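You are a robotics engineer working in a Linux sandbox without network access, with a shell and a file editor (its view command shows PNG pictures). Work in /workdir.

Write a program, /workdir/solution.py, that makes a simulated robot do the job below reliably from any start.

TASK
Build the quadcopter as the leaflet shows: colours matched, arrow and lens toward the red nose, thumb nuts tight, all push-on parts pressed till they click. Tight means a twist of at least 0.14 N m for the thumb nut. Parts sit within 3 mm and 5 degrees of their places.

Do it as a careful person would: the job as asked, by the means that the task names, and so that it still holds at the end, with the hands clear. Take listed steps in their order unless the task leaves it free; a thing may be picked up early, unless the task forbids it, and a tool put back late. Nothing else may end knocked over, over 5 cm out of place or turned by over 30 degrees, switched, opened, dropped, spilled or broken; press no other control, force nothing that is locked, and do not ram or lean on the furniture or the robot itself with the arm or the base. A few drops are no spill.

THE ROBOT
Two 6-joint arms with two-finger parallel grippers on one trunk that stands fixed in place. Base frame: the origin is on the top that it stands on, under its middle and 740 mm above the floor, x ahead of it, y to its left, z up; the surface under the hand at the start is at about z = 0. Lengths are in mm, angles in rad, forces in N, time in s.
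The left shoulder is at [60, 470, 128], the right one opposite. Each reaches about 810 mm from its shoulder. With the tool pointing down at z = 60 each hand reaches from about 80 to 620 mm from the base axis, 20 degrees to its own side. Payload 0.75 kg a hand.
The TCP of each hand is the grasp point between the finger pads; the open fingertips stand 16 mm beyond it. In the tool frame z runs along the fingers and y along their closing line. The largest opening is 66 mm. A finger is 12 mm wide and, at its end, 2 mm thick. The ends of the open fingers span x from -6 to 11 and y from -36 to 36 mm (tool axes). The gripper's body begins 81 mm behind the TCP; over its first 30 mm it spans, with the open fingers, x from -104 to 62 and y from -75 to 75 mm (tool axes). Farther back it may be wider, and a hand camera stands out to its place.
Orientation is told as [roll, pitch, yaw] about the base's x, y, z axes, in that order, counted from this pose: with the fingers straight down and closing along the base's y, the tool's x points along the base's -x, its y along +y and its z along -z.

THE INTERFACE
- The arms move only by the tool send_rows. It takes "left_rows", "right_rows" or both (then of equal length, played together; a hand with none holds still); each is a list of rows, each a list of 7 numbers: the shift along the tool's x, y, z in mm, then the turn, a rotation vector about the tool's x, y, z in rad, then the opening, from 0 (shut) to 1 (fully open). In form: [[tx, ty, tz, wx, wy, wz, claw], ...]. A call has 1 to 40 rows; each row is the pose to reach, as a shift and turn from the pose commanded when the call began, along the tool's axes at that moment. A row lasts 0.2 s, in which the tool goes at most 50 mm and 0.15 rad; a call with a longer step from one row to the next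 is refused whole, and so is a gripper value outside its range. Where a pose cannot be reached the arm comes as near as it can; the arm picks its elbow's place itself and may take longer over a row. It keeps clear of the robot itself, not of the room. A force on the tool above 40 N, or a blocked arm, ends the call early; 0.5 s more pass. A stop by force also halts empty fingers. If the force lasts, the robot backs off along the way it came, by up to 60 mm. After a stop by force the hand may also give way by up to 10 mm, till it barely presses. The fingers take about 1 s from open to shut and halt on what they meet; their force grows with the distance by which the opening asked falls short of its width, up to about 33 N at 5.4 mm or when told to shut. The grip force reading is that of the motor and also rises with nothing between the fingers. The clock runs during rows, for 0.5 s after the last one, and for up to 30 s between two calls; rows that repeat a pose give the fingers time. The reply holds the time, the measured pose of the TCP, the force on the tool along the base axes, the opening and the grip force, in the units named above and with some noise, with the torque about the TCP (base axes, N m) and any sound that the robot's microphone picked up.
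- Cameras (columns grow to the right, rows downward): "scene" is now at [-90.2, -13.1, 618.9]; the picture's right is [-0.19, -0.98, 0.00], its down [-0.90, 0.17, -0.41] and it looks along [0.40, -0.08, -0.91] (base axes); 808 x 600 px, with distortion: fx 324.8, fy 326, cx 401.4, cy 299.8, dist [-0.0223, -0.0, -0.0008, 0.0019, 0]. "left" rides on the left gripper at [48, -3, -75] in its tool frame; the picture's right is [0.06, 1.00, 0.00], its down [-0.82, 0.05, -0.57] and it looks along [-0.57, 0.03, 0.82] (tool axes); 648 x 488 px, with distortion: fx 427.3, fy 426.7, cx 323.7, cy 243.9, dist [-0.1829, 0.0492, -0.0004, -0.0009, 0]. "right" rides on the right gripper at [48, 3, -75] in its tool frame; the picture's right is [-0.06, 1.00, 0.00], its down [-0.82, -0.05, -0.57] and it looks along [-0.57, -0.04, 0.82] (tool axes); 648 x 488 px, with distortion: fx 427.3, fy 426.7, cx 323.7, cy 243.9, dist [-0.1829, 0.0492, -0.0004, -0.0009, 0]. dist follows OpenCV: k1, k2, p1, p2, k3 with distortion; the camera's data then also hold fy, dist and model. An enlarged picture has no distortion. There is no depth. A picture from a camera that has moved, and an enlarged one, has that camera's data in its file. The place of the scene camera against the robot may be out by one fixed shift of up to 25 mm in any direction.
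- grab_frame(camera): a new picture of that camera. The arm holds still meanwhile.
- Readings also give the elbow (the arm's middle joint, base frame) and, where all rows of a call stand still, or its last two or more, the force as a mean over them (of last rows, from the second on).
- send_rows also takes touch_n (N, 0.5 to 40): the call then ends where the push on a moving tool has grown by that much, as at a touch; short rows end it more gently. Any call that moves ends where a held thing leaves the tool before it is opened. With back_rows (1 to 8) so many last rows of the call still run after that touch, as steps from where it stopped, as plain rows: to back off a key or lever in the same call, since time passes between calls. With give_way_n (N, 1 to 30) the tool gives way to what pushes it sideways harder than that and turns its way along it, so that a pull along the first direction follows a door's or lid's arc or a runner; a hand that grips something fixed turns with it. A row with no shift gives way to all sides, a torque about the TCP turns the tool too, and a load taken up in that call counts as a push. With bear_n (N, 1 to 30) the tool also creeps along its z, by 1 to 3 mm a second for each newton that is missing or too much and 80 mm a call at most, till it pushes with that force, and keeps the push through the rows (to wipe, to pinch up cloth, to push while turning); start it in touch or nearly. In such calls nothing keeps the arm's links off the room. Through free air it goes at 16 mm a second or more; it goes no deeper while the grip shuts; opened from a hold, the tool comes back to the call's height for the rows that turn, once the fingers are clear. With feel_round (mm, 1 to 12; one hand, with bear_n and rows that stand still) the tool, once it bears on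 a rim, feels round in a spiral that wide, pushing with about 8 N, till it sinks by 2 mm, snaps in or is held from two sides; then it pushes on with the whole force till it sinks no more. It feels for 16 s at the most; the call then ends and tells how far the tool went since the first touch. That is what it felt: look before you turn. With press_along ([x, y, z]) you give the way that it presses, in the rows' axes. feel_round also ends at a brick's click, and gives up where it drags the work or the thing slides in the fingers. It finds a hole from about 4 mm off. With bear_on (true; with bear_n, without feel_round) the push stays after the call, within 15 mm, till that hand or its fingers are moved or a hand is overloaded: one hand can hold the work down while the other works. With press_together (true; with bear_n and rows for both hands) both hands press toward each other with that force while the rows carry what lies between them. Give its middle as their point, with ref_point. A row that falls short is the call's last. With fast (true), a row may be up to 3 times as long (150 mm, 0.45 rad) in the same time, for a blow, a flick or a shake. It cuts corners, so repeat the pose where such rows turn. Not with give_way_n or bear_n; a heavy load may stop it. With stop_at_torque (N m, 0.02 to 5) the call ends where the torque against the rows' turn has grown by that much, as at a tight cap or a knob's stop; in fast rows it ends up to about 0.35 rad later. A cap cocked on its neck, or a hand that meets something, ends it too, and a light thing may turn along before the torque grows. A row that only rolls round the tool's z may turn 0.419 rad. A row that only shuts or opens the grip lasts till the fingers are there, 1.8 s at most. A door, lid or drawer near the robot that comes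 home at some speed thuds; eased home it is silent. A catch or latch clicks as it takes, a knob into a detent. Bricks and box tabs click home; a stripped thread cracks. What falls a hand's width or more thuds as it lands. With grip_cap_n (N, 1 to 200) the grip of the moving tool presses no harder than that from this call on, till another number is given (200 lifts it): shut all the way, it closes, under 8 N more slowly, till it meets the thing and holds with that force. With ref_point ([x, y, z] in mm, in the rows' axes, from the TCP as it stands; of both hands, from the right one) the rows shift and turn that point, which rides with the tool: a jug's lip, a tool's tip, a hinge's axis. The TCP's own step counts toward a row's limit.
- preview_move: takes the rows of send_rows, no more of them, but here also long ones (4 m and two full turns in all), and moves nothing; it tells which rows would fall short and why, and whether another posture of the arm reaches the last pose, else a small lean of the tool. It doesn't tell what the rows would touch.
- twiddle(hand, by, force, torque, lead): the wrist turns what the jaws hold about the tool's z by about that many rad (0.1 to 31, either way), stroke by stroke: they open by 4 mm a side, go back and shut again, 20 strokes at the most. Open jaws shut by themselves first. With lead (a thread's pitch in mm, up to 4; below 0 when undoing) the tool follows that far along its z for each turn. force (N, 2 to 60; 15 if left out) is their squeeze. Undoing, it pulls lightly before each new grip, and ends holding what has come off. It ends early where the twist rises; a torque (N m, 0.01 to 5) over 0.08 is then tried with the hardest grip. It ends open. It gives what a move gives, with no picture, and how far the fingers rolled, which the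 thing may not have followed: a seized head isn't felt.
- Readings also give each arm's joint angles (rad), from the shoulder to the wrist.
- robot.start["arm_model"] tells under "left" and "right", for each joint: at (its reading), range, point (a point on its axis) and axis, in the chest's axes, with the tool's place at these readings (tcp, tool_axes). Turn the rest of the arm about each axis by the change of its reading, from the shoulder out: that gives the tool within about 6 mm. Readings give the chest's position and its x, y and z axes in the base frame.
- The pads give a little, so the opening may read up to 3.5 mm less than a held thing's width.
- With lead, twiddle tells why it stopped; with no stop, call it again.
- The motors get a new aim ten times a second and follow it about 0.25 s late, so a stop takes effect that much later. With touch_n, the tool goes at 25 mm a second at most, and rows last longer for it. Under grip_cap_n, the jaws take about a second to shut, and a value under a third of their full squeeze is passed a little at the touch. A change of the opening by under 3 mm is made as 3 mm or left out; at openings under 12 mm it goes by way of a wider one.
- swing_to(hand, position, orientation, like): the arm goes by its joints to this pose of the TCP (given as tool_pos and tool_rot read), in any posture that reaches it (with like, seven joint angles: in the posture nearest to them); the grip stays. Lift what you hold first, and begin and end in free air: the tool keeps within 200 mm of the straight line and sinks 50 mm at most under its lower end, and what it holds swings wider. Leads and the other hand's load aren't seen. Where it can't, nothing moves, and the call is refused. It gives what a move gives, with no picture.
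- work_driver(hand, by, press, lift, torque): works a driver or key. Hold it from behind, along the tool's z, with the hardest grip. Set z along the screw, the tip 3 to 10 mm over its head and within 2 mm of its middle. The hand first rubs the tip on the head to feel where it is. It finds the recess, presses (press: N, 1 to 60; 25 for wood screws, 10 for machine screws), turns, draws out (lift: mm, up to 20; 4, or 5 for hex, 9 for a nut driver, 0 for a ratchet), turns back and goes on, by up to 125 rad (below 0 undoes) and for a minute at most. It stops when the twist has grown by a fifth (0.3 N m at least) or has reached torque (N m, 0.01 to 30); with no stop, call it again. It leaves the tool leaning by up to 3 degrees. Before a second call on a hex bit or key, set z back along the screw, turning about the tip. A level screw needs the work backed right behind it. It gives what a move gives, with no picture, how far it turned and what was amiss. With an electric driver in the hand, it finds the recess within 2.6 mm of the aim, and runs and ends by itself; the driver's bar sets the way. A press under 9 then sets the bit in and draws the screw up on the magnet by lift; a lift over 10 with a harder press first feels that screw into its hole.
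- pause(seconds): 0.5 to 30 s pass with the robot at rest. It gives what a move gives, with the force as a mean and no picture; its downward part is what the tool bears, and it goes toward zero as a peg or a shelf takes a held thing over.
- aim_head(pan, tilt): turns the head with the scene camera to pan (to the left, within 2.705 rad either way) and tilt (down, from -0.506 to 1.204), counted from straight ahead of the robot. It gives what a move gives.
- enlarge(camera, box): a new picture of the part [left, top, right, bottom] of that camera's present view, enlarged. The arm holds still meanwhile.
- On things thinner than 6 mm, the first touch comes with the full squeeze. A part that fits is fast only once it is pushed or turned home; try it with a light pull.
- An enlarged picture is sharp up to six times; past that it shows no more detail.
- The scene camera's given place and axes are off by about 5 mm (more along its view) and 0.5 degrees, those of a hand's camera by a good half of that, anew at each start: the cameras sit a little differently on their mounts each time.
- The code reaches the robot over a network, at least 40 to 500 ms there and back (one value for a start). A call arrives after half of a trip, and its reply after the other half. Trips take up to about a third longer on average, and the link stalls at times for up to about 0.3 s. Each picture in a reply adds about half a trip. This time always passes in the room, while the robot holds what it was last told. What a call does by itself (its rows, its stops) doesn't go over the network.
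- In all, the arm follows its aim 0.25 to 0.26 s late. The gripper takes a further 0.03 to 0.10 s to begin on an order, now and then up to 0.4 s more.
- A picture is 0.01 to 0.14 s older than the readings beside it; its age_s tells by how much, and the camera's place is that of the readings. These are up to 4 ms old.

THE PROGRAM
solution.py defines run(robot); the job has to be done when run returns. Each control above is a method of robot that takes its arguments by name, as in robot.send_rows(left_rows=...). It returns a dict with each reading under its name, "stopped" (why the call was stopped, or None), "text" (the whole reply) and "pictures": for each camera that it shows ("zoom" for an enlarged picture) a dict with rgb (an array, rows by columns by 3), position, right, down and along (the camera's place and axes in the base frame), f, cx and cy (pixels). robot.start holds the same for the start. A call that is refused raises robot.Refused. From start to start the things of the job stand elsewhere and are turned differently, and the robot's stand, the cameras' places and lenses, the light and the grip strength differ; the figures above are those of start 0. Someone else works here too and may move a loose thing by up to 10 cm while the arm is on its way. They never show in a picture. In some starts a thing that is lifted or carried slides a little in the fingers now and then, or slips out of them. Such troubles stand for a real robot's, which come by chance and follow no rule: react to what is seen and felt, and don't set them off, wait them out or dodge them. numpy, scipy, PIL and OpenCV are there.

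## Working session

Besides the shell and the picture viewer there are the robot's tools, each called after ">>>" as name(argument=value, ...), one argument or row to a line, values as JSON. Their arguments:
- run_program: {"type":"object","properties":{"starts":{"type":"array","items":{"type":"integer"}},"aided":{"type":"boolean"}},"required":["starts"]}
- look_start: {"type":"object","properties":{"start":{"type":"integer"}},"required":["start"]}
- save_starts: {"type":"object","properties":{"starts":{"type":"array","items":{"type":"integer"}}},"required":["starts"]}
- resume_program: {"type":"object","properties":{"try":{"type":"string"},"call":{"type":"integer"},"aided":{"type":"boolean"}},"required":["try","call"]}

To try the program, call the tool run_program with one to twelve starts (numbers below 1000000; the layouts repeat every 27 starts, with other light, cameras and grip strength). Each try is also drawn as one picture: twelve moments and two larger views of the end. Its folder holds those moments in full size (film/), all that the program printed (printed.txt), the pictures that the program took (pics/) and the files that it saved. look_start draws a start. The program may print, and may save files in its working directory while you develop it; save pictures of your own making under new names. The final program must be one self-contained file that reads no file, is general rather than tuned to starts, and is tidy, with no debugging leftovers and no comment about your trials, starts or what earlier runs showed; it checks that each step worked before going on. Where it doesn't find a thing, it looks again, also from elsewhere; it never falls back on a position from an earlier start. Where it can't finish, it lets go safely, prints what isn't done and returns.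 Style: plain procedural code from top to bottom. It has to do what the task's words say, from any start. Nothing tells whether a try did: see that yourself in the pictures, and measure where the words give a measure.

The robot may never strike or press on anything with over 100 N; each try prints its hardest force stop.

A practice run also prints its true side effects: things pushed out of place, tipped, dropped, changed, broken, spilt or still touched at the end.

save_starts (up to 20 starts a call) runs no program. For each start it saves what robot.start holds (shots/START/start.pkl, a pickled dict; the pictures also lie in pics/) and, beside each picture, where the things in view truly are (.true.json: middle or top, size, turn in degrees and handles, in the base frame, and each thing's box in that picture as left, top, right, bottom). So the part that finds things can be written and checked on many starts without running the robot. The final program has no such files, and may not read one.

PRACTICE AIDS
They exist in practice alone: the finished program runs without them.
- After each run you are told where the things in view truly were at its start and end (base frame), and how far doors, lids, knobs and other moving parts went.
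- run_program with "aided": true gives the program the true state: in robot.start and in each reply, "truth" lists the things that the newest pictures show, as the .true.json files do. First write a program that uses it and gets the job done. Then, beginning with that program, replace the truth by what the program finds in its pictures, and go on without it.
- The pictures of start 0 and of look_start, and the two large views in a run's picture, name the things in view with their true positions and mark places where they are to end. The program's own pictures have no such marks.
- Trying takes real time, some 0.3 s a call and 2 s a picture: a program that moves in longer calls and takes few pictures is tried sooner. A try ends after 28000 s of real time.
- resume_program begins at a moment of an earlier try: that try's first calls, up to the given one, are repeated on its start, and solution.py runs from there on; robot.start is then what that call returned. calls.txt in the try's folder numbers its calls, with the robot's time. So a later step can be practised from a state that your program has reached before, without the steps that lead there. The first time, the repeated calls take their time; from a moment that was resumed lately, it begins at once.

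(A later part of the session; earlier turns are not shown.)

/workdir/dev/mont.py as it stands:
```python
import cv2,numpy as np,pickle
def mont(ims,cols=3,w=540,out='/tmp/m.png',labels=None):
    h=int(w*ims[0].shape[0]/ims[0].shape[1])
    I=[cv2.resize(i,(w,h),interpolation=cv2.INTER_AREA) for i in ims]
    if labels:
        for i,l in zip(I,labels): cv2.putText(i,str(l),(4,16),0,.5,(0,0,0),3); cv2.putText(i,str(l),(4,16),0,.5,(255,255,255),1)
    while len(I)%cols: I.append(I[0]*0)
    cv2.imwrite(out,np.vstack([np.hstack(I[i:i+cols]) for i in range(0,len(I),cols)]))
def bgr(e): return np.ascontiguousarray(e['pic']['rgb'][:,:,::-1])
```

```bash
cd /workdir/dev; sed -n 1600,1995p src.py
```

```text
        pose = shot["tool"] @ shift(TIP) @ turn(0, tip, 0) @ shift(slide * UP - TIP) @ squared(part, part["grip"])
        found = fit(shot["pics"][:1], shot["camera"], part["solids"], pose, spread, others, reaches[:-2], shot["tool"])[0]
        found, quality, count, _ = fit(shot["pics"], shot["camera"], part["solids"], found, spread, others, reaches[-2:],
                                       shot["tool"], pose)
        grip = inv(shot["tool"]) @ found
        change = gap(part["grip"] @ shift(part["middle"]), grip @ shift(part["middle"]))
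        unlikely = max(norm(change[:3]) + 25 * norm(change[3:]) - 3, 0)
        results.append((quality * min(1, count / 20) / (1 + 0.025 * unlikely), grip))
        unmoved = max(merit for merit, _ in results[:2])
        if len(results) == 2 and unmoved > 0.45:
            break
    merit, grip = max(results, key=lambda result: result[0])
    say('grip', name_of(part), 'q', merit, len(results), 'change', deg(gap(part["grip"], grip)), 'open', w["reply"][shot["hand"] + "_opening"])  #D
    if len(results) > 2 or norm(gap(part["grip"], grip)[:3]) > 2: dump(w, shot, 'grip')  #D
    if merit > 0.3:
        part["grip"] = grip
    elif unmoved < least:
        raise Setback(f"the {name_of(part)} is not made out in the fingers")


def gripping(w, hand, width):
    return -4.5 < w["reply"][hand + "_opening"] - width < 2.5


def pick(w, hand, part, hold):
    """Takes a part and lifts it."""
    make_room_for(w, hand)
    part["failed"].append((hand, hold))
    if len(part["failed"]) > 2:
        expect_tipping(w, part)
    travel(w, hand, overlook(w, hand, part, part["pose"] @ hold), FULL_OPENING)
    shot = look_at(w, hand, part)
    dbg_pic(shot, 'look1', [(part["solids"], part["pose"])])  #D
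    confirm(w, shot, part)
    for other in lying(w, part):
        if norm(middle_of(other) - middle_of(part)) < 130 and in_view(shot, middle_of(other)):
            observe(w, shot, other, 0 if other is w["body"] else 10)
    plain = is_upright(part["pose"]) and not is_endwise(part, hold)
    clear = 8 + min(16 - apply(inv(hold), part["solids"][0]["points"])[:, 2].min(), 22) if plain else 25
    move_to(w, hand, part["pose"] @ hold @ shift(0, 0, -clear - 14), clear_opening(part, hold))
    move_to(w, hand, part["pose"] @ hold @ shift(0, 0, -clear))
    shot = look_at(w, hand, part)
    dbg_pic(shot, 'look2', [(part["solids"], part["pose"])])  #D
    if not is_upright(part["pose"]): dump(w, shot, 'tipped2')  #D
    if not observe(w, shot, part, least=0.35 if is_upright(part["pose"]) else 0.25):
        confirm(w, shot, part)
    steer(w, hand, TIP, part["pose"] @ hold, 0.9, 5)
    set_jaws(w, hand, 0)
    say('closed', w["reply"][hand + "_opening"], w["reply"][hand + "_grasp_force"], deg(gap(true_tool(w, hand), part["pose"] @ hold)))  #D
    if not gripping(w, hand, pinch_of(part, hold)[2]):
        set_jaws(w, hand, clear_opening(part, hold))
        if not is_upright(part["pose"]):
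            lose(part, middle_of(part))
        raise Setback(f"the fingers missed the {name_of(part)}")
    tool = true_tool(w, hand)
    part["across"] = np.round(hold[:3, 1]) if is_flatwise(hold) else level(hold[:3, 1])
    part["grip"] = squared(part, inv(tool) @ part["pose"])
    part.update(pose=None, place="hand")
    w["held"][hand] = part
    if at_its_seat(w, hand) and is_caught(w, hand):
        part["fast"] = part["kind"] not in (*LAID_ON, "nut")
        count_as_on(w, hand)
        raise Setback(f"the {name_of(part)} holds on to the drone")
    move_to(w, hand, within_reach(hand, shift(0, 0, 45) @ tool))
    shot = take_shot(w, hand, apply(true_tool(w, hand) @ part["grip"], part["middle"]), part["radius"] + 8)
    dbg_pic(shot, 'held', [(part["solids"], shot["tool"] @ part["grip"])])  #D
    fit_grip(w, shot, part, 0.15)


def let_go(w, hand, rise):
    """Opens the fingers a little and draws them back."""
    w["held"][hand] = None
    if w["claw"][hand] == 0:
        set_jaws(w, hand, w["reply"][hand + "_opening"] + 8)
    tool = true_tool(w, hand)
    sink(w, hand, TIP, -25 * tool[:3, 2], 5)
    move_to(w, hand, within_reach(hand, tool @ shift(0, 0, -rise)))


def set_down(w, hand, part, goal):
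    """Lays the held part on the table and looks how it has come to lie."""
    part["last"] = apply(goal, part["middle"])
    travel(w, hand, within_reach(hand, shift(0, 0, 35) @ goal @ inv(part["grip"])))
    fit_grip(w, take_shot(w, hand), part, 0)
    tool = goal @ inv(part["grip"])
    move_to(w, hand, shift(0, 0, 12) @ tool)
    point = apply(part["grip"], part["middle"])
    steer(w, hand, point, shift(0, 0, 4) @ tool, 3, 8)
    sink(w, hand, point, -7 * UP)
    part.update(place="table", failed=[])
    put_on_map(w, part, true_tool(w, hand) @ part["grip"], (5, 5, 0.15, 0.003, 0.003, 0.1))
    let_go(w, hand, 55)
    move_to(w, hand, overlook(w, hand, part, tool), FULL_OPENING)
    shot = look_at(w, hand, part)
    dbg_pic(shot, 'down', [(part["solids"], part["pose"])])  #D
    confirm(w, shot, part)


def shunt_plans(w, part):
    """The ways to set the drone down clear of a part that lies too close to it to be taken."""
    body, maps = w["body"], height_maps(w, w["body"])
    goals = [shift(x, y) @ body["pose"] @ turn(0, 0, yaw)
             for x, y in product(range(-100, 101, 20), repeat=2) for yaw in (0, 0.3, -0.3)]
    goals = [goal for goal in goals
             if not on_site(goal, part, ROOM) and not any(on_site(goal, other) for other in lying(w, body))]
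    return carryings(maps, body, takings(maps, body, body["pose"], True), sorted(goals, key=site_cost)[:3])


def room_making(w, part):
    """A neighbour that may keep the fingers from a part, and the ways to lay it farther off.

    Where there is none, the neighbours are to be looked for afresh.
    """
    neighbours = [other for other in lying(w, part, w["body"]) if apart(part, other) < 45]
    blocks = [bool(takings(height_maps(w, part, other), part, part["pose"], True)) for other in neighbours]
    for k in sorted(range(len(neighbours)), key=lambda k: apart(part, neighbours[k]) - 50 * blocks[k])[:3]:
        other = neighbours[k]
        plans = [plan for plan in relay_plans(w, height_maps(w, other), other, goals_of(w, other))
                 if norm(apply(plan[3], other["middle"]) - middle_of(part)) > part["radius"] + other["radius"] + 45]
        if plans:
            return other, plans
    plans = shunt_plans(w, part) if part is not w["body"] and apart(part, w["body"]) < 45 else []
    if plans:
        return w["body"], plans
    for other in neighbours + [part] * (part is not w["body"]):
        lose(other, middle_of(other))
    raise Setback(f"no way is found to move the {name_of(part)}")


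def carry(w, part, plans):
    """Lays a part elsewhere on the table by the best of the plans; with none, it makes room around the part."""
    if not plans:
        part, plans = room_making(w, part)
    _, hand, hold, goal = plans[0]
    say('===== carry', name_of(part), round(plans[0][0], 1), hand, middle_of(part), goal[:2, 3], 'pinch x', apply(hold, TIP)[0], is_flatwise(hold))  #D
    pick(w, hand, part, hold)
    set_down(w, hand, part, goal)


# ---------------------------------------------------------------- fitting parts to the drone

# per kind: how far above its seat it first meets the drone, and below what height it has gone on
ENTRY = dict(arm=(20.8, 2.2), deck=(11.8, 2.2), nut=(7.8, 5.3), controller=(4.5, 3.2), canopy=(5, 3.6), battery=(10, 5),
             camera=(4.5, 3.2), antenna=(8.4, 5.5), propeller=(8, 4.5))
LAID_ON = ("arm", "deck")
# how far aside a part has strayed from its seat; how low an unturned nut comes only if it has missed its stud
STRAYED, BESIDE_THE_STUD = 5.5, 1.8
BESIDE = [(0, 0), (0, 0), (1, 1), (-1, -1), (1, -1), (-1, 1)]


def fitted(w, *but):
    return [part for part in w["parts"] if part["place"] == "drone" and not any(part is other for other in but)]


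def on_seat(w, kind, corner):
    return next((part for part in fitted(w) if (part["kind"], part["corner"]) == (kind, corner)), None)


def base_of(w, part):
    """The part that carries this one's seat, if that is not the body."""
    if part["kind"] == "propeller":
        return on_seat(w, "arm", part["corner"])
    return on_seat(w, "deck", None) if part["kind"] in TRAYS else None


def rebuild_drone(w):
    """Makes the body's model that of the drone as far as it is built."""
    solids = [solid(apply(part["seat"], s["points"]), s["colour"]) for part in fitted(w) for s in part["solids"]]
    w["body"].update(bulk(w["body"]["bare"] + solids), built=bool(solids))


def fit_on_drone(w, shot, part, seat, spread, reaches=(8, 4)):
    """Measures where a part sits on the drone, starting from this seat; gives that and the fit's quality."""
    body = w["body"]
    others = [(body["bare"], body["pose"]), *((other["solids"], body["pose"] @ other["seat"]) for other in fitted(w, part)),
              *in_the_way(w, shot, body, body["pose"])]
    pose = body["pose"] @ seat
    found = fit(shot["pics"][:1], shot["camera"], part["solids"], pose, spread, others, reaches)[0]
    found, quality, count, _ = fit(shot["pics"], shot["camera"], part["solids"], found, spread, others, (6, 4), prior=pose)
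    return inv(body["pose"]) @ found, quality * min(1, count / 20)


def settle(w, part, seat):
    """Notes where a part sits within the play of its holes, and how high while it is not yet home."""
    off, laid_on = inv(part["ideal"]) @ seat, part["kind"] in LAID_ON
    slack, height = 0.8 if laid_on else 1.5, 0 if laid_on or part["fast"] else max(off[2, 3], 0)
    part["seat"] = part["ideal"] @ shift(*np.clip(off[:2, 3], -slack, slack), height) @ turn(0, 0, yaw_of(off))
    rebuild_drone(w)


def watch_drone(w, shot):
    """Finds the drone near its place on the map, or else takes it off the map."""
    body = w["body"]
    if observe(w, shot, body):
        return
    dump(w, shot, 'nodrone')  #D
    pivot = shift(shot["tool"][:3, 3])
    turned = [pivot @ turn(0, 0, yaw) @ inv(pivot) @ body["pose"] for yaw in np.arange(-4, 5) * 0.12]
    put_on_map(w, body, best_match(w, shot, body, turned, 25)[1], spread=(3, 3, 0.15, 0.003, 0.003, 0.03))
    remainder = TERMS[shot["hand"]][20:]
    w["cov"][remainder, remainder] += (4 * ERROR_SPREAD[20:]) ** 2
    if observe(w, shot, body, least=0.15):
        return
    lose(body, middle_of(body))
    raise Setback("the drone is not where it was")


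def target_of(w, part, base_seat=None):
    """Where the part has to go, given how the part that carries it sits."""
    base = base_of(w, part)
    if base is None:
        return w["body"]["pose"] @ part["ideal"]
    return w["body"]["pose"] @ (base["seat"] if base_seat is None else base_seat) @ inv(base["ideal"]) @ part["ideal"]


def sight_seat(w, hand, part, close=True):
    """Looks at the held part and its seat in one picture; gives the seat's pose."""
    between = (target_of(w, part)[:3, 3] + apply(true_tool(w, hand) @ part["grip"], part["middle"])) / 2
    shot = take_shot(w, hand, between if close else None, part["radius"] + 22)
    fit_grip(w, shot, part, 0.15 * close)
    before = inv(shot["camera"]) @ target_of(w, part)  #D
    watch_drone(w, shot)
    base, seat = base_of(w, part), None
    if base is not None:
        seat, quality = fit_on_drone(w, shot, base, base["seat"], [0.6, 0.6, 0.3, 0.004, 0.004, 0.02], (6, 3))
        say('base', quality, deg(gap(base["seat"], seat)))  #D
        seat = seat if quality > 0.25 else base["seat"]
        settle(w, base, seat)
    say('seat moved', deg(gap(shot["camera"] @ before, target_of(w, part, seat))))  #D
    dbg_pic(shot, 'seat', [(w["body"]["solids"], w["body"]["pose"]), (part["solids"], shot["tool"] @ part["grip"])])  #D
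    target = target_of(w, part, seat)
    tool = target @ inv(part["grip"])
    if norm(wrist_of(hand, tool)) > 599 or -tool[2, 2] < np.cos(0.12 if part["kind"] == "nut" else 0.6):
        raise Setback(f"the {name_of(part)} cannot reach its seat as it is held")
    return target


def vantage(w, hand, part, target):
    """A pose above and near the seat from which the camera sees enough of the drone past the held part."""
    body, pic, tool, choices = w["body"], w["lens"][hand], target @ inv(part["grip"]), []
    rise, maps = max(top_of(body) + 18 - target[2, 3], 30), height_maps(w)
    for x, y in np.mgrid[-70:71:35, -70:71:35].reshape(2, -1).T:
        pose = within_reach(hand, shift(x * level(tool[:3, 0]) + y * level(tool[:3, 1]) + rise * UP) @ tool, 585)
        view = inv(pose @ w["mount"][hand])
        hiding = [(fingers(GRIPS[part["kind"]][2]), view @ pose), (part["solids"], view @ pose @ part["grip"])]
        rim = outline(pic, body["solids"], view @ body["pose"], hiding, 12)
        inside = in_frame(pic, to_pixels(pic, rim["rays"]), 40)
        slopes = edge_slopes(view, body["pose"], rim["points"][inside], rim["normals"][inside], pic["f"])[2]
        cov = inv(slopes.T @ slopes + np.diag(1 / np.square([5, 5, 5, 0.02, 0.02, 0.1])))
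        across = lever(target[:3, 3] - body["pose"][:3, 3])[:2]
        error = np.sqrt(np.trace(across @ cov @ across.T) + cov[5, 5] * min(part["radius"], 50) ** 2)
        choices.append((error + 0.002 * np.hypot(x, y) + 0.3 * min(pose_cost(maps, hand, pose, hand_points(40)), 20), pose))
    return min(choices, key=lambda choice: choice[0])[1]


def sight_closely(w, hand, part, target, height):
    """Looks at the seat from this height over it; the deck, which hides the drone, goes a little aside for that."""
    tool = target @ inv(part["grip"])
    if part["kind"] == "deck":
        move_to(w, hand, shift(0, 0, 24) @ tool)
        move_to(w, hand, shift(30 * level(tool[:3, 0]) + 24 * UP) @ tool)
    elif height:
        move_to(w, hand, shift(0, 0, height) @ tool)
    return sight_seat(w, hand, part)


def line_up(w, hand, part):
    """Brings the held part to just over its seat; gives the seat's pose."""
    mouth = ENTRY[part["kind"]][0]
    over = vantage(w, hand, part, target_of(w, part))
    travel(w, hand, over)
    target = sight_seat(w, hand, part, close=False)
    tool = target @ inv(part["grip"])
    move_to(w, hand, within_reach(hand, shift(0, 0, over[2, 3] - tool[2, 3]) @ tool))
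    target = sight_closely(w, hand, part, target, mouth + 11)
    steer(w, hand, part["grip"][:3, 3], shift(0, 0, mouth + 2.5) @ target @ inv(part["grip"]), 0.7, 3)
    say('at mouth', deg(gap(shift(0, 0, mouth + 2.5) @ target, true_tool(w, hand) @ part["grip"])))  #D
    return target


def height_over(w, hand, part, place):
    return (true_tool(w, hand) @ part["grip"])[2, 3] - place[2]


def circle(w, hand, point):
    """Circles lightly on the rim that holds the tool's point up, so that the part can drop in."""
    centre = apply(true_tool(w, hand), point) - 1.2 * UP
    places = [centre + radius * np.array([np.cos(a), np.sin(a), 0]) for radius in (2, 3, 4) for a in np.arange(6) * PI / 3]
    send(w, hand, shifts_to(w, hand, point, places + [centre] * 2), free=False)
    doubt(w, w["body"], [2, 2, 0, 0, 0, 0.03])


def tipped_in_fingers(w, hand, part):
    before = part["grip"]
    fit_grip(w, take_shot(w, hand), part, 0)
    return norm(gap(before, part["grip"])[3:]) > 0.15


def lower(w, hand, part, place):
    """Lowers the part toward the place till it is held up; gives its height over the place, or infinity if it strays."""
    point, (mouth, enough), centre, circled = part["grip"][:3, 3], ENTRY[part["kind"]], place, False
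    height = wanted = height_over(w, hand, part, place)
    while wanted > -3:
        wanted -= 1.7 if wanted < 6 or wanted > mouth - 4 else 3.5
        step_to(w, hand, point, centre + wanted * UP, free=wanted > mouth + 0.5)
        height = height_over(w, hand, part, place)
        say('   lower', wanted, apply(true_tool(w, hand), point) - place)  #D
        if height - wanted > 2.6:
            press(w, hand, point, 4)
            before, height = height, height_over(w, hand, part, place)
            say('   nudge', apply(true_tool(w, hand), point) - place)  #D
            if before - height < 0.8:
                if circled or height < enough:
                    break
                circle(w, hand, point)
                say('   CIRCLE', apply(true_tool(w, hand), point) - place)  #D
                if height_over(w, hand, part, place) < height - 1:
                    centre = np.r_[apply(true_tool(w, hand), point)[:2], place[2]]
                circled = True
            wanted = height_over(w, hand, part, place)
        if part["kind"] == "nut" and height < BESIDE_THE_STUD:
            return np.inf
    if part["kind"] == "nut" and circled and tipped_in_fingers(w, hand, part):
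        return np.inf
    return height if norm((apply(true_tool(w, hand), point) - place)[:2]) < STRAYED else np.inf


def is_caught(w, hand):
    """Lifts the held part a little; if the drone comes up with it, lets both down again and tells so."""
    body, before, seat = w["body"], true_tool(w, hand), w["held"][hand]["ideal"]
    sink(w, hand, TIP, 10 * UP)
    shot = take_shot(w, hand)
    moved = shot["tool"] @ inv(before)
    fits = [refine(w, shot, body, pose, (4, 4, 4, 0.08, 0.08, 0.08)) for pose in (body["pose"], moved @ body["pose"])]
    pose, quality, _ = max(fits, key=lambda found: found[1])
    rise, lift = ((other @ seat - body["pose"] @ seat)[2, 3] for other in (pose, moved @ body["pose"]))
    say('CAUGHT?', 'rise', rise, 'lift', lift, [f[1] for f in fits], deg(gap(body["pose"], pose)))  #D
    dump(w, shot, 'caught')  #D
    if quality < 0.2 or rise < max(0.6 * lift, 4):
        return False
    sink(w, hand, TIP, -(lift + 1) * UP)
    doubt(w, body, [3, 3, 0, 0, 0, 0.05])
    return True


def at_its_seat(w, hand):
    """Whether the held part is so near its seat that it may be caught there."""
    part = w["held"][hand]
    if "ideal" not in part or w["body"]["pose"] is None:
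        return False
    off = gap(w["body"]["pose"] @ part["ideal"], true_tool(w, hand) @ part["grip"])
    return norm(off[:2]) < STRAYED and off[2] < ENTRY[part["kind"]][0] + 2


def count_as_on(w, hand):
    """Enters the held part as being on its seat."""
    part, w["held"][hand] = w["held"][hand], None
    part.update(place="drone", seat=shift(0, 0, 4.5 * (part["kind"] == "nut")) @ inv(w["body"]["pose"]) @ target_of(w, part))
    rebuild_drone(w)


def slide_on(w, hand, part, target):
    """Lowers the part onto its seat; where it is held up, it lifts it, looks again and tries beside."""
    mouth, enough = ENTRY[part["kind"]]
    for x, y in BESIDE:
        height = lower(w, hand, part, apply(target, (x, y, 0)))
        say('ATTEMPT', name_of(part), (x, y), 'height', height)  #D
        if height < enough or is_caught(w, hand):
            return
        doubt(w, w["body"], [1.5, 1.5, 0, 0, 0, 0.02])
        target = sight_closely(w, hand, part, target, None)
        start = mouth if part["kind"] == "deck" else min(height, mouth)
        steer(w, hand, part["grip"][:3, 3], target @ shift(0, 0, start + 2.5) @ inv(part["grip"]), 0.8, 3)
    raise Setback(f"the {name_of(part)} does not go onto its seat")


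def push_home(w, hand, forces, give, snaps):
    """Presses harder and harder till a snap is heard or the hand has sunk by give mm; tells if it snapped and stayed."""
    start = apply(true_tool(w, hand), TIP)[2]
    for force in forces:
        ran = press(w, hand, TIP, force)
        say('   pressed', force, apply(true_tool(w, hand), TIP)[2] - start, w["reply"][hand + "_wrist_force"], apply(true_tool(w, hand), TIP)[:2])  #D
        if not ran or w["snaps"] > snaps or apply(true_tool(w, hand), TIP)[2] < start - give:
            break
    press(w, hand, TIP, 0)
    return w["snaps"] > snaps


def loosen(w, part):
    """Counts a part that lies on the drone as loose again, so that it is taken off and put on anew."""
    pose = w["body"]["pose"] @ part["seat"]
    lose(part, apply(pose, part["middle"]))
    rebuild_drone(w)
    put_on_map(w, part, pose, spread=(2, 2, 2, 0.05, 0.05, 0.05))
    part["pose"] = pose
```

```bash
cd /workdir/dev; sed -n 2024,2340p src.py
```

```text
def hover_over(w, part, height, opening):
    """Brings an empty hand over a part on the drone, with its fingertips at this height over the part's foot."""
    body, maps, points = w["body"], height_maps(w), hand_points(opening)
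    ways = [(hand, shift(0, 0, height) @ turn(0, 0, yaw) @ FINGERS_DOWN @ shift(-TIP)) for hand in HANDS for yaw in ROUND]
    costs = [pose_cost(maps, hand, body["pose"] @ part["seat"] @ hold, points) for hand, hold in ways]
    if min(costs) == np.inf:
        raise Setback(f"the {name_of(part)} on the drone is out of reach")
    hand, hold = ways[np.argmin(costs)]
    make_room_for(w, hand)
    travel(w, hand, shift(0, 0, 50) @ body["pose"] @ part["seat"] @ hold, FULL_OPENING)
    check_seat(w, hand, part)
    move_to(w, hand, shift(0, 0, 12) @ body["pose"] @ part["seat"] @ hold, opening)
    steer(w, hand, TIP, body["pose"] @ part["seat"] @ hold, 0.7, 4)
    return hand


def press_from_above(w, part):
    """Presses a part home with the fingertips on its top; if it will not click, it is to be put on anew."""
    part["presses"] += 1
    if part["presses"] <= 2:
        hand, snaps = hover_over(w, part, top_of(part) + 2.5, 5), w["snaps"]
        sink(w, hand, TIP, -4.5 * UP, 1.5)
        part["fast"] = push_home(w, hand, (6, 12, 17, 22, 26, 30), 7, snaps)
        let_go(w, hand, 45)
        check_seat(w, hand, part)
    if not part["fast"]:
        loosen(w, part)
        raise Setback(f"the {name_of(part)} does not click")


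# ---------------------------------------------------------------- turning the nuts

ROLL_END, NUT_WIDTH, NUT_OPENING = 2.85, GRIPS["nut"][2], 32.0


def roll(w, hand, angle, rate=0.4, **options):
    """Rolls the hand about the middle of its fingertips."""
    start, count = w["aim"][hand], int(abs(angle) / rate) + 1
    aims = [start @ shift(TIP) @ turn(0, 0, angle * k / count) @ shift(-TIP) for k in range(1, count + 1)]
    return send(w, hand, aims + aims[-1:] * 2, free=False, **options)


def grip_nut_anew(w, hand, nut):
    """With the open fingers over the nut: rolls back and takes it, with the fingers beside the battery tray's wall."""
    body = w["body"]
    across, now = yaw_of(inv(body["pose"]) @ true_tool(w, hand) @ FINGERS_DOWN), joint_reading(w, hand)[5]
    angles = np.linspace(-ROLL_END, PI - ROLL_END, 60) - now
    roll(w, hand, angles[(np.abs(np.cos(across - angles)) < 0.2) | (nut["seat"][0, 3] > 0)][0],
         opening=NUT_OPENING)
    doubt(w, body, [2, 2, 0, 0, 0, 0.05])
    shot = take_shot(w, hand)
    y = yaw_of(body["pose"])  #D
    dbg_pic(shot, 'nut', [(body['solids'], body['pose'])])  #D
    watch_drone(w, shot)
    seat, quality = fit_on_drone(w, shot, nut, nut["seat"], [0.6, 0.6, 1, 0.003, 0.003, 0.01])
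    say('drone turned', np.degrees(yaw_of(body['pose']) - y), 'nut', quality, seat[:3, 3] - nut["ideal"][:3, 3])  #D
    if quality > 0.25:
        settle(w, nut, seat)
    else:
        check_seat(w, hand, nut)
    tips = apply(body["pose"], (*nut["seat"][:2, 3], DECK_TOP + 8))
    steer(w, hand, TIP, shift(tips) @ turn(0, 0, yaw_of(true_tool(w, hand) @ FINGERS_DOWN)) @ FINGERS_DOWN @ shift(-TIP), 0.9, 6)
    set_jaws(w, hand, 0)
    if not gripping(w, hand, NUT_WIDTH):
        raise Setback("the fingers missed the nut on its stud")


def twist_on(w, hand):
    """The twist that the hand puts on the nut, from the torque reading and from how far the wrist trails."""
    lag = wrapped(joints_for(hand, w["aim"][hand])[5] - joint_reading(w, hand)[5])
    say('      twist', w["reply"][hand + "_ft_torque"][2], JOINT_STIFFNESS[5] * lag, 'j6', joint_reading(w, hand)[5], 'tip z', apply(true_tool(w, hand), TIP)[2] - DECK_TOP)  #D
    return (w["reply"][hand + "_ft_torque"][2] + JOINT_STIFFNESS[5] * lag) / 2


def stroke(w, hand):
    """One stroke on the nut while pressing the drone to the mat; gives the twist if the nut came up tight."""
    twists, brisk = [], True
    while joint_reading(w, hand)[5] < ROLL_END - 0.1 and gripping(w, hand, NUT_WIDTH):
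        left = ROLL_END - joint_reading(w, hand)[5]
        if brisk:
            press(w, hand, TIP, 7)
            if not roll(w, hand, left, 0.25, stop_at_torque=0.14):
                press(w, hand, TIP, 9)
            twist_on(w, hand)  #D
            twists, brisk = [], False
            continue
        roll(w, hand, min(0.1, left))
        twists.append(twist_on(w, hand))
        if len(twists) > 1 and (min(twists[-2:]) > 0.27 or len(twists) > 11 or twists[-1] < max(twists) - 0.13):
            roll(w, hand, -twists[-1] / JOINT_STIFFNESS[5])
            return np.mean(sorted(twists)[-3:]) if min(twists[-2:]) < 0.27 else min(twists[-2:])
        brisk = len(twists) > 1 and max(twists) < 0.13
    return 0.0


def screw_down(w, hand, nut):
    """Runs the nut in the fingers down its stud till it is tight; a twist counts only with the fingers off the deck."""
    stiff_strokes = 0
    for _ in range(24):
        twist = stroke(w, hand)
        press(w, hand, TIP, 0)
        off_deck = apply(inv(w["body"]["pose"]) @ true_tool(w, hand), TIP)[2] > DECK_TOP + 1.5
        stiff_strokes = stiff_strokes + 1 if twist > 0.21 and off_deck else 0
        say('STROKE', _, 'twist', twist, off_deck, 'height', nut["seat"][2, 3] - DECK_TOP)  #D
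        set_jaws(w, hand, 25)
        if stiff_strokes > 2 * (nut["seat"][2, 3] > DECK_TOP + 3.2):
            doubt(w, w["body"], [3, 3, 0, 0, 0, 0.08])
            nut.update(fast=True, seat=nut["ideal"].copy())
            rebuild_drone(w)
            return
        sink(w, hand, TIP, 13 * UP, 5)
        grip_nut_anew(w, hand, nut)
    raise Setback("a nut does not get tight")


# ---------------------------------------------------------------- the job

STEPS = ([("arm", corner) for corner in range(4)] + [("deck", None)] + [("nut", corner) for corner in range(4)]
         + [(kind, None) for kind in ("controller", "canopy", "battery", "camera", "antenna")]
         + [("propeller", corner) for corner in range(4)])
SETBACKS_PER_STEP = 8


def suits(part, kind, corner):
    return part["kind"] == kind and (kind not in ("arm", "propeller") or part["colour"] == CORNER_COLOURS[corner])


def goals_of(w, part):
    """Where a loose part is to go in the end."""
    step = next(step for step in STEPS if suits(part, *step) and on_seat(w, *step) is None)
    return [w["site"] @ seat for seat in seats(*step)]


def clear_site(w, site, extra, step=None):
    """Lays aside what lies on the site, but for the parts that this step takes anyway."""
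    for part in lying(w, w["body"]):
        if part["pose"] is not None and on_site(site, part, extra) and not (step and suits(part, *step)):
            carry(w, part, relay_plans(w, height_maps(w, part), part, goals_of(w, part)))


def prepare_site(w, kind, corner):
    """Has the body stand where both hands can work on it, with nothing else in the way."""
    body = w["body"]
    if body["pose"] is None:
        search(w, body)
    if w["site"] is None:
        w["site"] = choose_site(w)
        say('site', w["site"][:2, 3], np.degrees(yaw_of(w["site"])), site_cost(w["site"]), site_cost(body["pose"]))  #D
    if site_cost(body["pose"]) > site_cost(w["site"]) + (6 if body.get("built") else 1.5):
        clear_site(w, w["site"], 0)
        maps = height_maps(w, body)
        carry(w, body, carryings(maps, body, takings(maps, body, body["pose"], True), [w["site"]]))
    clear_site(w, body["pose"], 0 if body.get("built") else ROOM, (kind, corner))


def fetch(w, kind, corner):
    """Takes a part for this step so that it can go straight to its seat; gives the hand and the part."""
    for _ in range(4):
        loose = [part for part in w["parts"] if part["place"] == "table" and suits(part, kind, corner)]
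        if all(part["pose"] is None for part in loose):
            search(w, loose[0])
        goals, options = [w["body"]["pose"] @ seat for seat in seats(kind, corner)], []
        for part in [part for part in loose if part["pose"] is not None]:
            maps = height_maps(w, part)
            plans = direct_plans(maps, part, part["pose"], goals)
            options.append((plans[0] if plans else (np.inf,), part, maps))
        plan, part, maps = min(options, key=lambda option: option[0][0] - 20 * on_site(w["body"]["pose"], option[1]))
        if plan[0] > least_cost(maps, part, goals) + 4 or plan[0] == np.inf:
            detours = relay_plans(w, maps, part, goals)
            if plan[0] == np.inf or detours and detours[0][0] + 3 < plan[0]:
                carry(w, part, detours)
                continue
        cost, hand, hold, goal = plan
        say('===== fetch', name_of(part), corner, round(cost, 1), hand, 'lean', np.degrees(np.arccos(-hold[2, 2])), middle_of(part))  #D
        part.update(corner=corner, ideal=inv(w["body"]["pose"]) @ goal, fast=False, presses=0)
        pick(w, hand, part, hold)
        return hand, part
    raise Setback(f"no way is found to bring the {kind} to its seat")


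def put_on(w, kind, corner):
    """Fetches a part, puts it on its seat and makes it fast if it is to be."""
    (hand, part), snaps = fetch(w, kind, corner), w["snaps"]
    slide_on(w, hand, part, line_up(w, hand, part))
    count_as_on(w, hand)
    if kind == "nut":
        screw_down(w, hand, part)
    elif kind in LAID_ON:
        push_home(w, hand, (3,), 3, snaps)
    else:
        part["fast"] = push_home(w, hand, (9, 13, 17, 20, 23, 26), 4, snaps)
    let_go(w, hand, 45)
    check_seat(w, hand, part)
    part["fast"] |= kind in LAID_ON


def do_step(w, kind, corner):
    """Does what is left of a step."""
    if not w["surveyed"]:
        survey(w)
    for part in w["parts"]:
        if part["place"] == "table" and part["pose"] is None and not part["sought"]:
            search(w, part)
    prepare_site(w, kind, corner)
    part = on_seat(w, kind, corner)
    if part is None:
        put_on(w, kind, corner)
    elif kind == "nut":
        hand = hover_over(w, part, 19, NUT_OPENING)
        grip_nut_anew(w, hand, part)
        screw_down(w, hand, part)
        let_go(w, hand, 45)
    elif kind in LAID_ON:
        hover_over(w, part, 50, FULL_OPENING)
        part["fast"] = True
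    else:
        press_from_above(w, part)


def recover(w):
    """After a setback: gets both hands free and clear of the work."""
    for hand in HANDS:
        part, tool = w["held"][hand], true_tool(w, hand)
        if part:
            w["held"][hand] = None
            set_jaws(w, hand, 0)
            if w["reply"][hand + "_opening"] > 3:
                w["held"][hand] = part
                if at_its_seat(w, hand) and is_caught(w, hand):
                    count_as_on(w, hand)
                else:
                    sink(w, hand, TIP, 25 * UP, 3)
            else:
                lose(part, apply(tool @ part["grip"], part["middle"]))
                expect_tipping(w, part)
        if not w["held"][hand] and tool[2, 3] < 110:
            let_go(w, hand, 70)
        bend_elbow(w, hand)
    for hand in HANDS:
        if w["held"][hand]:
            put_back(w, hand, w["held"][hand])


def aslant(part, goal, share):
    """The goal for a held part, turned by a share of the hand's lean, with the part and the fingers above the table."""
    hold = inv(part["grip"])
    along = (goal @ hold)[:3, 2]
    pose = nudged(goal, np.r_[0, 0, 0, share * np.arccos(-along[2]) * unit(np.cross(UP, along))])
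    lowest = [apply(pose, s["points"])[:, 2].min() for s in part["solids"]]
    return shift(0, 0, -min(*lowest, apply(pose @ hold, hand_points(clear_opening(part, hold)))[:, 2].min() - 1)) @ pose


def put_back(w, hand, part):
    """Lays a held part on a free spot; aslant, if it has tipped too far in the fingers to come down as it lay."""
    if part is w["body"]:
        goals = [w["site"]]
    else:
        if w["body"]["pose"] is None:
            search(w, w["body"])
        tool = true_tool(w, hand)
        goals = [goal for spot in free_spots(w, height_maps(w), part, tool[:3, 3], [hand], dict.fromkeys(HANDS, 0))
                 for goal in layings(part, spot)]
    for share in (0, 0.3, 0.6, 1):
        plans = carryings(height_maps(w), part, [(0, hand, inv(part["grip"]))], [aslant(part, goal, share) for goal in goals])
        if plans:
            make_room_for(w, hand)
            set_down(w, hand, part, plans[0][3])
            return
    raise Setback(f"no place is found to lay down the {name_of(part)}")


def is_done(w, kind, corner):
    part = on_seat(w, kind, corner)
    return part is not None and part["fast"]


def build(w):
    """Takes the steps in their order; stops at one that fails again and again."""
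    for kind, corner in STEPS:
        setbacks, shaken = 0, False
        while not is_done(w, kind, corner) or shaken:
            try:
                if shaken:
                    recover(w)
                    shaken = False
                else:
                    do_step(w, kind, corner)
            except (Setback, w["robot"].Refused, np.linalg.LinAlgError) as trouble:
                print(f"{kind}: {trouble}")
                say('SETBACK', kind, corner, trouble)  #D
                checkpoint(w, 'setback')  #D
                setbacks, shaken = setbacks + 1, True
                if setbacks > SETBACKS_PER_STEP:
                    return
        checkpoint(w, f'{kind}{corner}')  #D


def finish(w):
    """Frees and parks the hands and tells what is not done."""
    try:
        recover(w)
        for hand in HANDS:
            park(w, hand)
    except (Setback, w["robot"].Refused) as trouble:
        print(trouble)
    undone = [kind for kind, corner in STEPS if not is_done(w, kind, corner)]
    print("Not done: " + ", ".join(undone) if undone else "The quadcopter is built.")
```

```bash
cd /workdir/runs; for r in 04[6-9] 05[0-9] 06[0-9]; do for d in ${r}_start*; do [ -f $d/dbg.txt ] && grep -h "SETBACK.*slipped" $d/dbg.txt | sed "s/^/$d /"; done; done 2>/dev/null | awk '{print $1, $2, $(NF-5)}' | awk '{k[$3]=k[$3]" "$1$2} END{for(i in k) print i": "k[i]}' | cut -c1-420; cd ../dev; cat x20.py; echo ----; cat x24.py; echo ---; cat dbg.py | head -70
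```

```text
battery:  049_start43[1110] 065_start109[1341] 065_start116[1051]
nut:  065_start111[832]
body:  049_start37[96] 065_start110[74]
arm:  049_start53[201] 049_start6[368] 050_start3[164] 050_start3[553] 051_start10[280] 054_start79[247] 056_start85[78] 056_start88[356] 056_start89[199] 057_start7[392] 059_start2[277] 059_start5[353] 059_start6[127] 059_start6[411] 060_start3[47] 060_start4[446] 060_start7[381] 060_start7[433] 064_start102[225] 064_start102[360] 064_start102[384] 065_start109[259] 065_start109[311] 065_start111[334]
antenna:  056_start89[1205]
deck:  049_start43[302]
def run(robot):
    robot = Proxy(robot)
    if RESUME:
        w = restore(robot, RESUME)
        if 'setback' in RESUME:
            try: recover(w)
            except Setback as e: say('SETBACK in first recover', e); recover(w)
    else:
        w = new_world(robot)
    build(w)
    finish(w)
----

def run(robot):
    robot = Proxy(robot)
    w = new_world(robot)
    w["free"][:] = 1
    maps = height_maps(w)
    for hand in HANDS: bend_elbow(w, hand)
    hand = "right"
    park(w, "left")
    rng = np.random.default_rng(0)
    out = []
    for group in range(2):
        travel(w, hand, station(hand, 0.5 if group == 0 else 1.1, 260 if group == 0 else 380, 150))
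        n = 0
        while n < (450 if group == 0 else 250):
            c = SHOULDER[hand][:2] if group == 0 else np.array(POLE)
            r, a = (rng.uniform(110, 240), rng.uniform(-0.3, 1.6)) if group == 0 else (rng.uniform(60, 190), rng.uniform(-1.6, 0.6))
            tip = np.r_[c + r * np.array([np.cos(a), np.sin(a)]), rng.uniform(2, 30)]
            lean = rng.choice([0, 0.17, -0.17, 0.35, -0.35, 0.55, -0.55]); cant = rng.choice([0, 0, 0, 0.14, -0.14, 0.28, -0.28])
            tool = shift(tip) @ turn(0, 0, rng.uniform(-PI, PI)) @ turn(cant, lean, 0) @ FINGERS_DOWN @ shift(-TIP)
            if pose_cost(maps, hand, tool, hand_points(45)) == np.inf: continue
            n += 1
            j0, j1 = joints_for(hand, w["aim"][hand]), joints_for(hand, shift(0, 0, 100) @ tool)
            aims = [links(hand, j0 + (j1 - j0) * t)[6] for t in (0.25, 0.5, 0.75, 1)] + [tool]
            back = inv(w["aim"][hand])
            rows = [[*(back @ aim)[:3, 3].tolist(), *turn_of(back @ aim).tolist(), 0.7] for aim in aims]
            try: text = robot.r.preview_move(right_rows=rows)["text"]
            except robot.Refused as e: text = 'REFUSED ' + str(e)
            out.append((group, tool, text))
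    pickle.dump(out, open('preview.pkl', 'wb'))
---
import pickle, time, os
np.set_printoptions(precision=2, suppress=True, linewidth=200)
DBG = dict(calls=0, n=0, f=None, t0=time.time())
def say(*a):
    if DBG['f'] is None: DBG['f'] = open('dbg.txt', 'w')
    print(f"[{DBG['calls']}]", *[np.round(x, 2) if isinstance(x, (float, np.floating)) else x for x in a], file=DBG['f'], flush=True)
class Proxy:
    def __init__(s, r): s.r = r; s.start = r.start; s.Refused = r.Refused
    def __getattr__(s, name):
        f = getattr(s.r, name)
        def call(**k):
            DBG['calls'] += 1
            out = f(**k)
            if out.get('truth'): DBG['truth'] = out['truth']
            if name not in ('grab_frame', 'enlarge'):
                import re
                odd = [l for l in out['text'].split('\n') if not re.match(r'(time|stops so far|left_|right_|chest|head pan|truth|every row|left joints allow|right joints allow)', l) and l.strip()]
                if odd or out['stopped']: say(name, 'TEXT', out['stopped'], odd)
                if out['stopped'] and 'torque' not in out['stopped'] and 'twist' not in out['stopped']:
                    h = 'left' if 'left_rows' in k else 'right'
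                    say('   STOP', h, out[h + '_tool_pos'], out[h + '_tool_rot'], out[h + '_wrist_force'], out[h + '_joint angles'], 'rows', len(k.get(h + '_rows', [])))
            return out
        return call
def note(*a):
    if DBG.get('g') is None: DBG['g'] = open('moves.txt', 'w')
    print(f"[{DBG['calls']}]", *[np.round(x, 2) if isinstance(x, (float, np.floating)) else x for x in a], file=DBG['g'], flush=True)
def dbg_reply(w, hand, reply, expected):
    import sys
    note(sys._getframe(2).f_code.co_name, sys._getframe(3).f_code.co_name, hand[0], 'tip', apply(true_tool(w, hand), TIP), 'dq', np.round((joint_reading(w, hand) - expected) * 1000, 0), 'F', reply[hand + '_wrist_force'], 'T', reply[hand + '_ft_torque'], 'open', reply[hand + '_opening'])
def dbg_pic(shot, tag, things=()):
    ims = []
    for pic in shot['pics']:
        I = np.ascontiguousarray(np.clip(pic['rgb'], 0, 255).astype(np.uint8)[:, :, ::-1])
        V = inv(shot['camera'])
        for k, (solids, T) in enumerate(things):
            r = outline(pic, solids, V @ T, [(s, V @ t) for j, (s, t) in enumerate(things) if j != k] + [(shot['jaws'], V @ shot['tool'])], 7)
            for q in to_pixels(pic, r['rays']): cv2.circle(I, (int(round(q[0] * 4)), int(round(q[1] * 4))), 4, ((255, 255, 0), (255, 0, 255), (0, 255, 255))[k % 3], -1, cv2.LINE_AA, 2)
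        ims.append(cv2.resize(I, (648, 488), interpolation=cv2.INTER_AREA))
    cv2.imwrite(f"d{DBG['calls']:04d}_{tag}.jpg", np.hstack(ims), [cv2.IMWRITE_JPEG_QUALITY, 85])
def checkpoint(w, tag):
    say('CHECKPOINT', tag, 'cpu', round(time.process_time()), 'real', round(time.time() - DBG['t0']))
    pickle.dump((DBG['calls'], {k: ({a: b for a, b in v.items() if a not in ('pictures', 'truth')} if k == 'reply' else v) for k, v in w.items() if k not in ('robot', 'lens')}), open(f"ck{DBG['calls']:04d}_{tag}.pkl", 'wb'))
def restore(robot, path):
    DBG['calls'], w = pickle.load(open(path, 'rb')); w['robot'] = robot
    w['lens'] = {h: picture(robot.r.grab_frame(camera=h)['pictures'][h]) for h in HANDS}; DBG['calls'] += 2
    return w
def deg(step): return np.r_[step[:3], np.degrees(step[3:])]
def dump(w, shot, tag):
    s = dict(shot, pics=[dict(p, rgb=p['rgb'].astype(np.uint8)) for p in shot['pics']])
    pickle.dump((s, {k: v for k, v in w.items() if k not in ('robot', 'lens', 'reply')}), open(f"s{DBG['calls']:04d}_{tag}.pkl", 'wb'))
def truth_near(p, kind, r=70):
    names = dict(arm='motor arm', nut='thumb nut', camera='drone camera', deck='top deck', controller='flight controller', battery='battery pack')
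    return [(t['centre'], 'tilt', t.get('tilt')) for t in DBG.get('truth', []) if t['name'] == names.get(kind, kind) and norm(np.array(t['centre'])[:2] - p[:2]) < r]
```

```bash
cd /workdir/dev; for f in x21 x22 x23 x25 x26 x28 x29; do echo "--- $f: $(wc -l < $f.py)"; done; cat x22.py | head -70; cat off.py; cat ed.py
```

```text
--- x21: 5
--- x22: 48
--- x23: 11
--- x25: 48
--- x26: 56
--- x28: 30
--- x29: 12
def truth_near(p, r=70):
    return [(t['name'], t['centre'], 'tilt', t.get('tilt'), t['yaw']) for t in DBG.get('truth', []) if norm(np.array(t['centre'])[:2] - p[:2]) < r]
def run(robot):
    robot = Proxy(robot); w = new_world(robot); survey(w); w['site'] = choose_site(w)
    rng = np.random.default_rng(int(abs(robot.start['left_tool_pos'][0] * 10)))
    for kind in ('nut', 'camera', 'propeller', 'nut', 'arm', 'camera', 'nut'):
        try:
            cands = [(takings(height_maps(w, p), p, p['pose'], False), p) for p in w['parts'] if p['kind'] == kind and p['pose'] is not None and is_upright(p['pose'])]
            ways, part = min([c for c in cands if c[0]], key=lambda c: c[0][0][0] + rng.uniform(0, 2))
            _, hand, hold = ways[0]
            pick(w, hand, part, hold)
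            tool = true_tool(w, hand); maps = height_maps(w)
            goals = []
            for spot in free_spots(w, maps, part, tool[:3, 3], [hand], dict.fromkeys(HANDS, 0)):
                for yaw in range(8):
                    for s in (1, -1):
                        tilt = turn(s * 0.85, 0, 0) if kind != 'camera' or rng.uniform() < .5 else turn(0, s * 0.85, 0)
                        g = shift(spot + rng.uniform(30, 65) * UP) @ turn(0, 0, yaw * PI / 4) @ tilt @ shift(-part['middle']) @ inv(part['grip'])
                        goals.append((pose_cost(maps, hand, g, hand_points(66)) + rng.uniform(0, 2), g))
            g = min(goals, key=lambda g: g[0])[1]
            travel(w, hand, g)
            set_jaws(w, hand, 66); w['robot'].pause(seconds=2)
            say('##### DROPPED', name_of(part), apply(g @ part['grip'], part['middle']))
            checkpoint(w, 'setback')
        except Setback as e: say('SETBACK in drop', e)
        shaken = True
        for attempt in range(8):
            try:
                if shaken: recover(w); shaken = False
                for p in w['parts']:
                    if p['pose'] is None and (not p['sought'] or alike(p, part)): search(w, p)
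                tipped = [p for p in w['parts'] if p['kind'] == kind and p['pose'] is not None and not is_upright(p['pose'])]
                if not tipped: break
                p = tipped[0]
                say('##### TIPPED', name_of(p), 'down', -p['pose'][2, :3], middle_of(p), truth_near(middle_of(p), 30))
                carry(w, p, relay_plans(w, height_maps(w, p), p, goals_of(w, p)))
            except (Setback, robot.Refused) as e:
                say('SETBACK', e); shaken = True
        if part['pose'] is not None:
            try:
                ways = takings(height_maps(w, part), part, part['pose'], True)
                _, hand, hold = ways[0]; make_room_for(w, hand)
                travel(w, hand, overlook(w, hand, part, part['pose'] @ hold), FULL_OPENING)
                shot = look_at(w, hand, part); dbg_pic(shot, 'end', [(part['solids'], part['pose'])]); dump(w, shot, 'end')
                say('##### END', name_of(part), 'down', -part['pose'][2, :3], middle_of(part), truth_near(middle_of(part), 30))
            except (Setback, IndexError) as e: say('SETBACK at end', e)
        else: say('##### END lost', name_of(part))
    finish(w)
import sys; sys.path.insert(0,"/workdir/dev")
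import pickle,glob,time,json
exec(open('/workdir/dev/src.py').read()+open('/workdir/dev/dbg.py').read())
from mont import mont
np.set_printoptions(precision=2,suppress=True,linewidth=170)
def camT(p):
    T=np.eye(4); R=np.array([p['right'],p['down'],p['along']]).T; u,_,v=np.linalg.svd(R); T[:3,:3]=u@v; T[:3,3]=p['position']; return T
def toolT(r,h):
    T=np.eye(4); T[:3,:3]=Rotation.from_euler('xyz',r[h+'_tool_rot']).as_matrix()@np.diag([-1.,1,-1]); T[:3,3]=r[h+'_tool_pos']; return T
def draw(pic,solids,T,others=(),img=None,col=(255,255,0)):
    I=np.ascontiguousarray(np.clip(pic['rgb'],0,255).astype(np.uint8)[:,:,::-1]) if img is None else img
    r=outline(pic,solids,T,others,3)
    for q in to_pixels(pic,r['rays']): cv2.circle(I,(int(round(q[0]*4)),int(round(q[1]*4))),3,col,-1,cv2.LINE_AA,2)
    return I
NAMES={'drone body':'body','motor arm':'arm','top deck':'deck','flight controller':'controller','canopy':'canopy','battery pack':'battery','drone camera':'camera','antenna':'antenna','propeller':'propeller','thumb nut':'nut'}
def truth_of(L):
    out=[]
    for e in L:
        for t in e['truth'] or []:
            if t['name'] in NAMES and not any(o['name']==t['name'] and np.hypot(*np.subtract(o['centre'],t['centre'])[:2])<3 for o in out): out.append(t)
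    return out
def mounts(L):
    M={}
    for e in L[:2]:
        h=e['cam']; a=picture(e['pic']); a['gain']=white_balance(a['rgb']); N=inv(camT(e['pic']))@toolT(e['r'],h)
        T,q,n,_=fit([a],np.eye(4),fingers(66,'black'),N,[3,3,3,.004,.004,.004],(),(40,25,14,6,3)); M[h]=inv(T)
    return M
def shot_of(e,M):
    h=e['cam']; a=picture(e['pic']); a['gain']=white_balance(a['rgb']); tool=toolT(e['r'],h)
    F=fingers(e['r'][h+'_opening'])
    return dict(pics=[a],camera=tool@M[h],hidden=hidden_pixels(a,[(F,inv(M[h]))]),tool=tool,others=[(F,tool)])
PARTS=[new_part(k,c) for k,c,n in KIT]

def load(f):
    s,w=pickle.load(open(glob.glob('/workdir/runs/'+f)[0],'rb'))
    for p in s['pics']: p['rgb']=p['rgb'].astype(np.float32)
    return s,w
def say(*a): print(*[np.round(x, 2) if isinstance(x, (float, np.floating)) else x for x in a])

def replay_shot(run, ck, name, opening=65.9):
    """rebuild a shot from a saved picture and a checkpoint"""
    R='/workdir/runs/'+run; _,w=pickle.load(open(glob.glob(R+'/'+ck)[0],'rb')); hand=name.split('_')[1]
    def raw(n):
        d=json.load(open(f'{R}/pics/{n}.json')); d['rgb']=cv2.imread(f'{R}/pics/{n}.png')[:,:,::-1]; return d
    r=raw(name); side=-1 if hand=='left' else 1
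    r0=raw('000_'+hand)
    import re
    nominal=NOMINAL(R,hand,r0)
    reading=camera_pose(r)@nominal
    w['reply']=dict(w['reply']); w['reply'][hand+'_tool_pos']=reading[:3,3]; w['reply'][hand+'_tool_rot']=Rotation.from_matrix((reading@FINGERS_DOWN)[:3,:3]).as_euler('xyz'); w['reply'][hand+'_opening']=opening
    class Rb:
        def grab_frame(s,camera): return dict(pictures={camera:r})
    w['robot']=Rb(); w['held']=dict.fromkeys(HANDS)
    return take_shot(w,hand),w
def NOMINAL(R,hand,r0):
    s=pickle.load(open(glob.glob('/workdir/shots/*/start.pkl')[0],'rb'))
    return inv(camera_pose(s['pictures'][hand]))@tool_reading(dict(reply=s),hand)
F='/workdir/dev/src.py'
def sub(a,b,n=1):
    s=open(F).read(); assert s.count(a)==n or (n==0 and a in s),(s.count(a),a); open(F,'w').write(s.replace(a,b))
def func(name,new):
    """replace a top-level function by new text"""
    import re
    s=open(F).read(); a=s.index('\ndef '+name+'(')+1; m=re.search(r'\n\n\n(?=\S)',s[a:]); b=a+m.start() if m else len(s)
    open(F,"w").write(s[:a]+new.strip("\n")+(s[b:] or "\n") if new.strip() else s[:a]+s[b+3:])
def show(*names):
    import re
    s=open(F).read()
    for name in names:
        a=s.index('\ndef '+name+'(')+1; m=re.search(r'\n\n\n(?=\S)',s[a:]); print(s[a:a+m.start()] if m else s[a:]); print()
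if __name__=='__main__':
    import sys; show(*sys.argv[1:])
```

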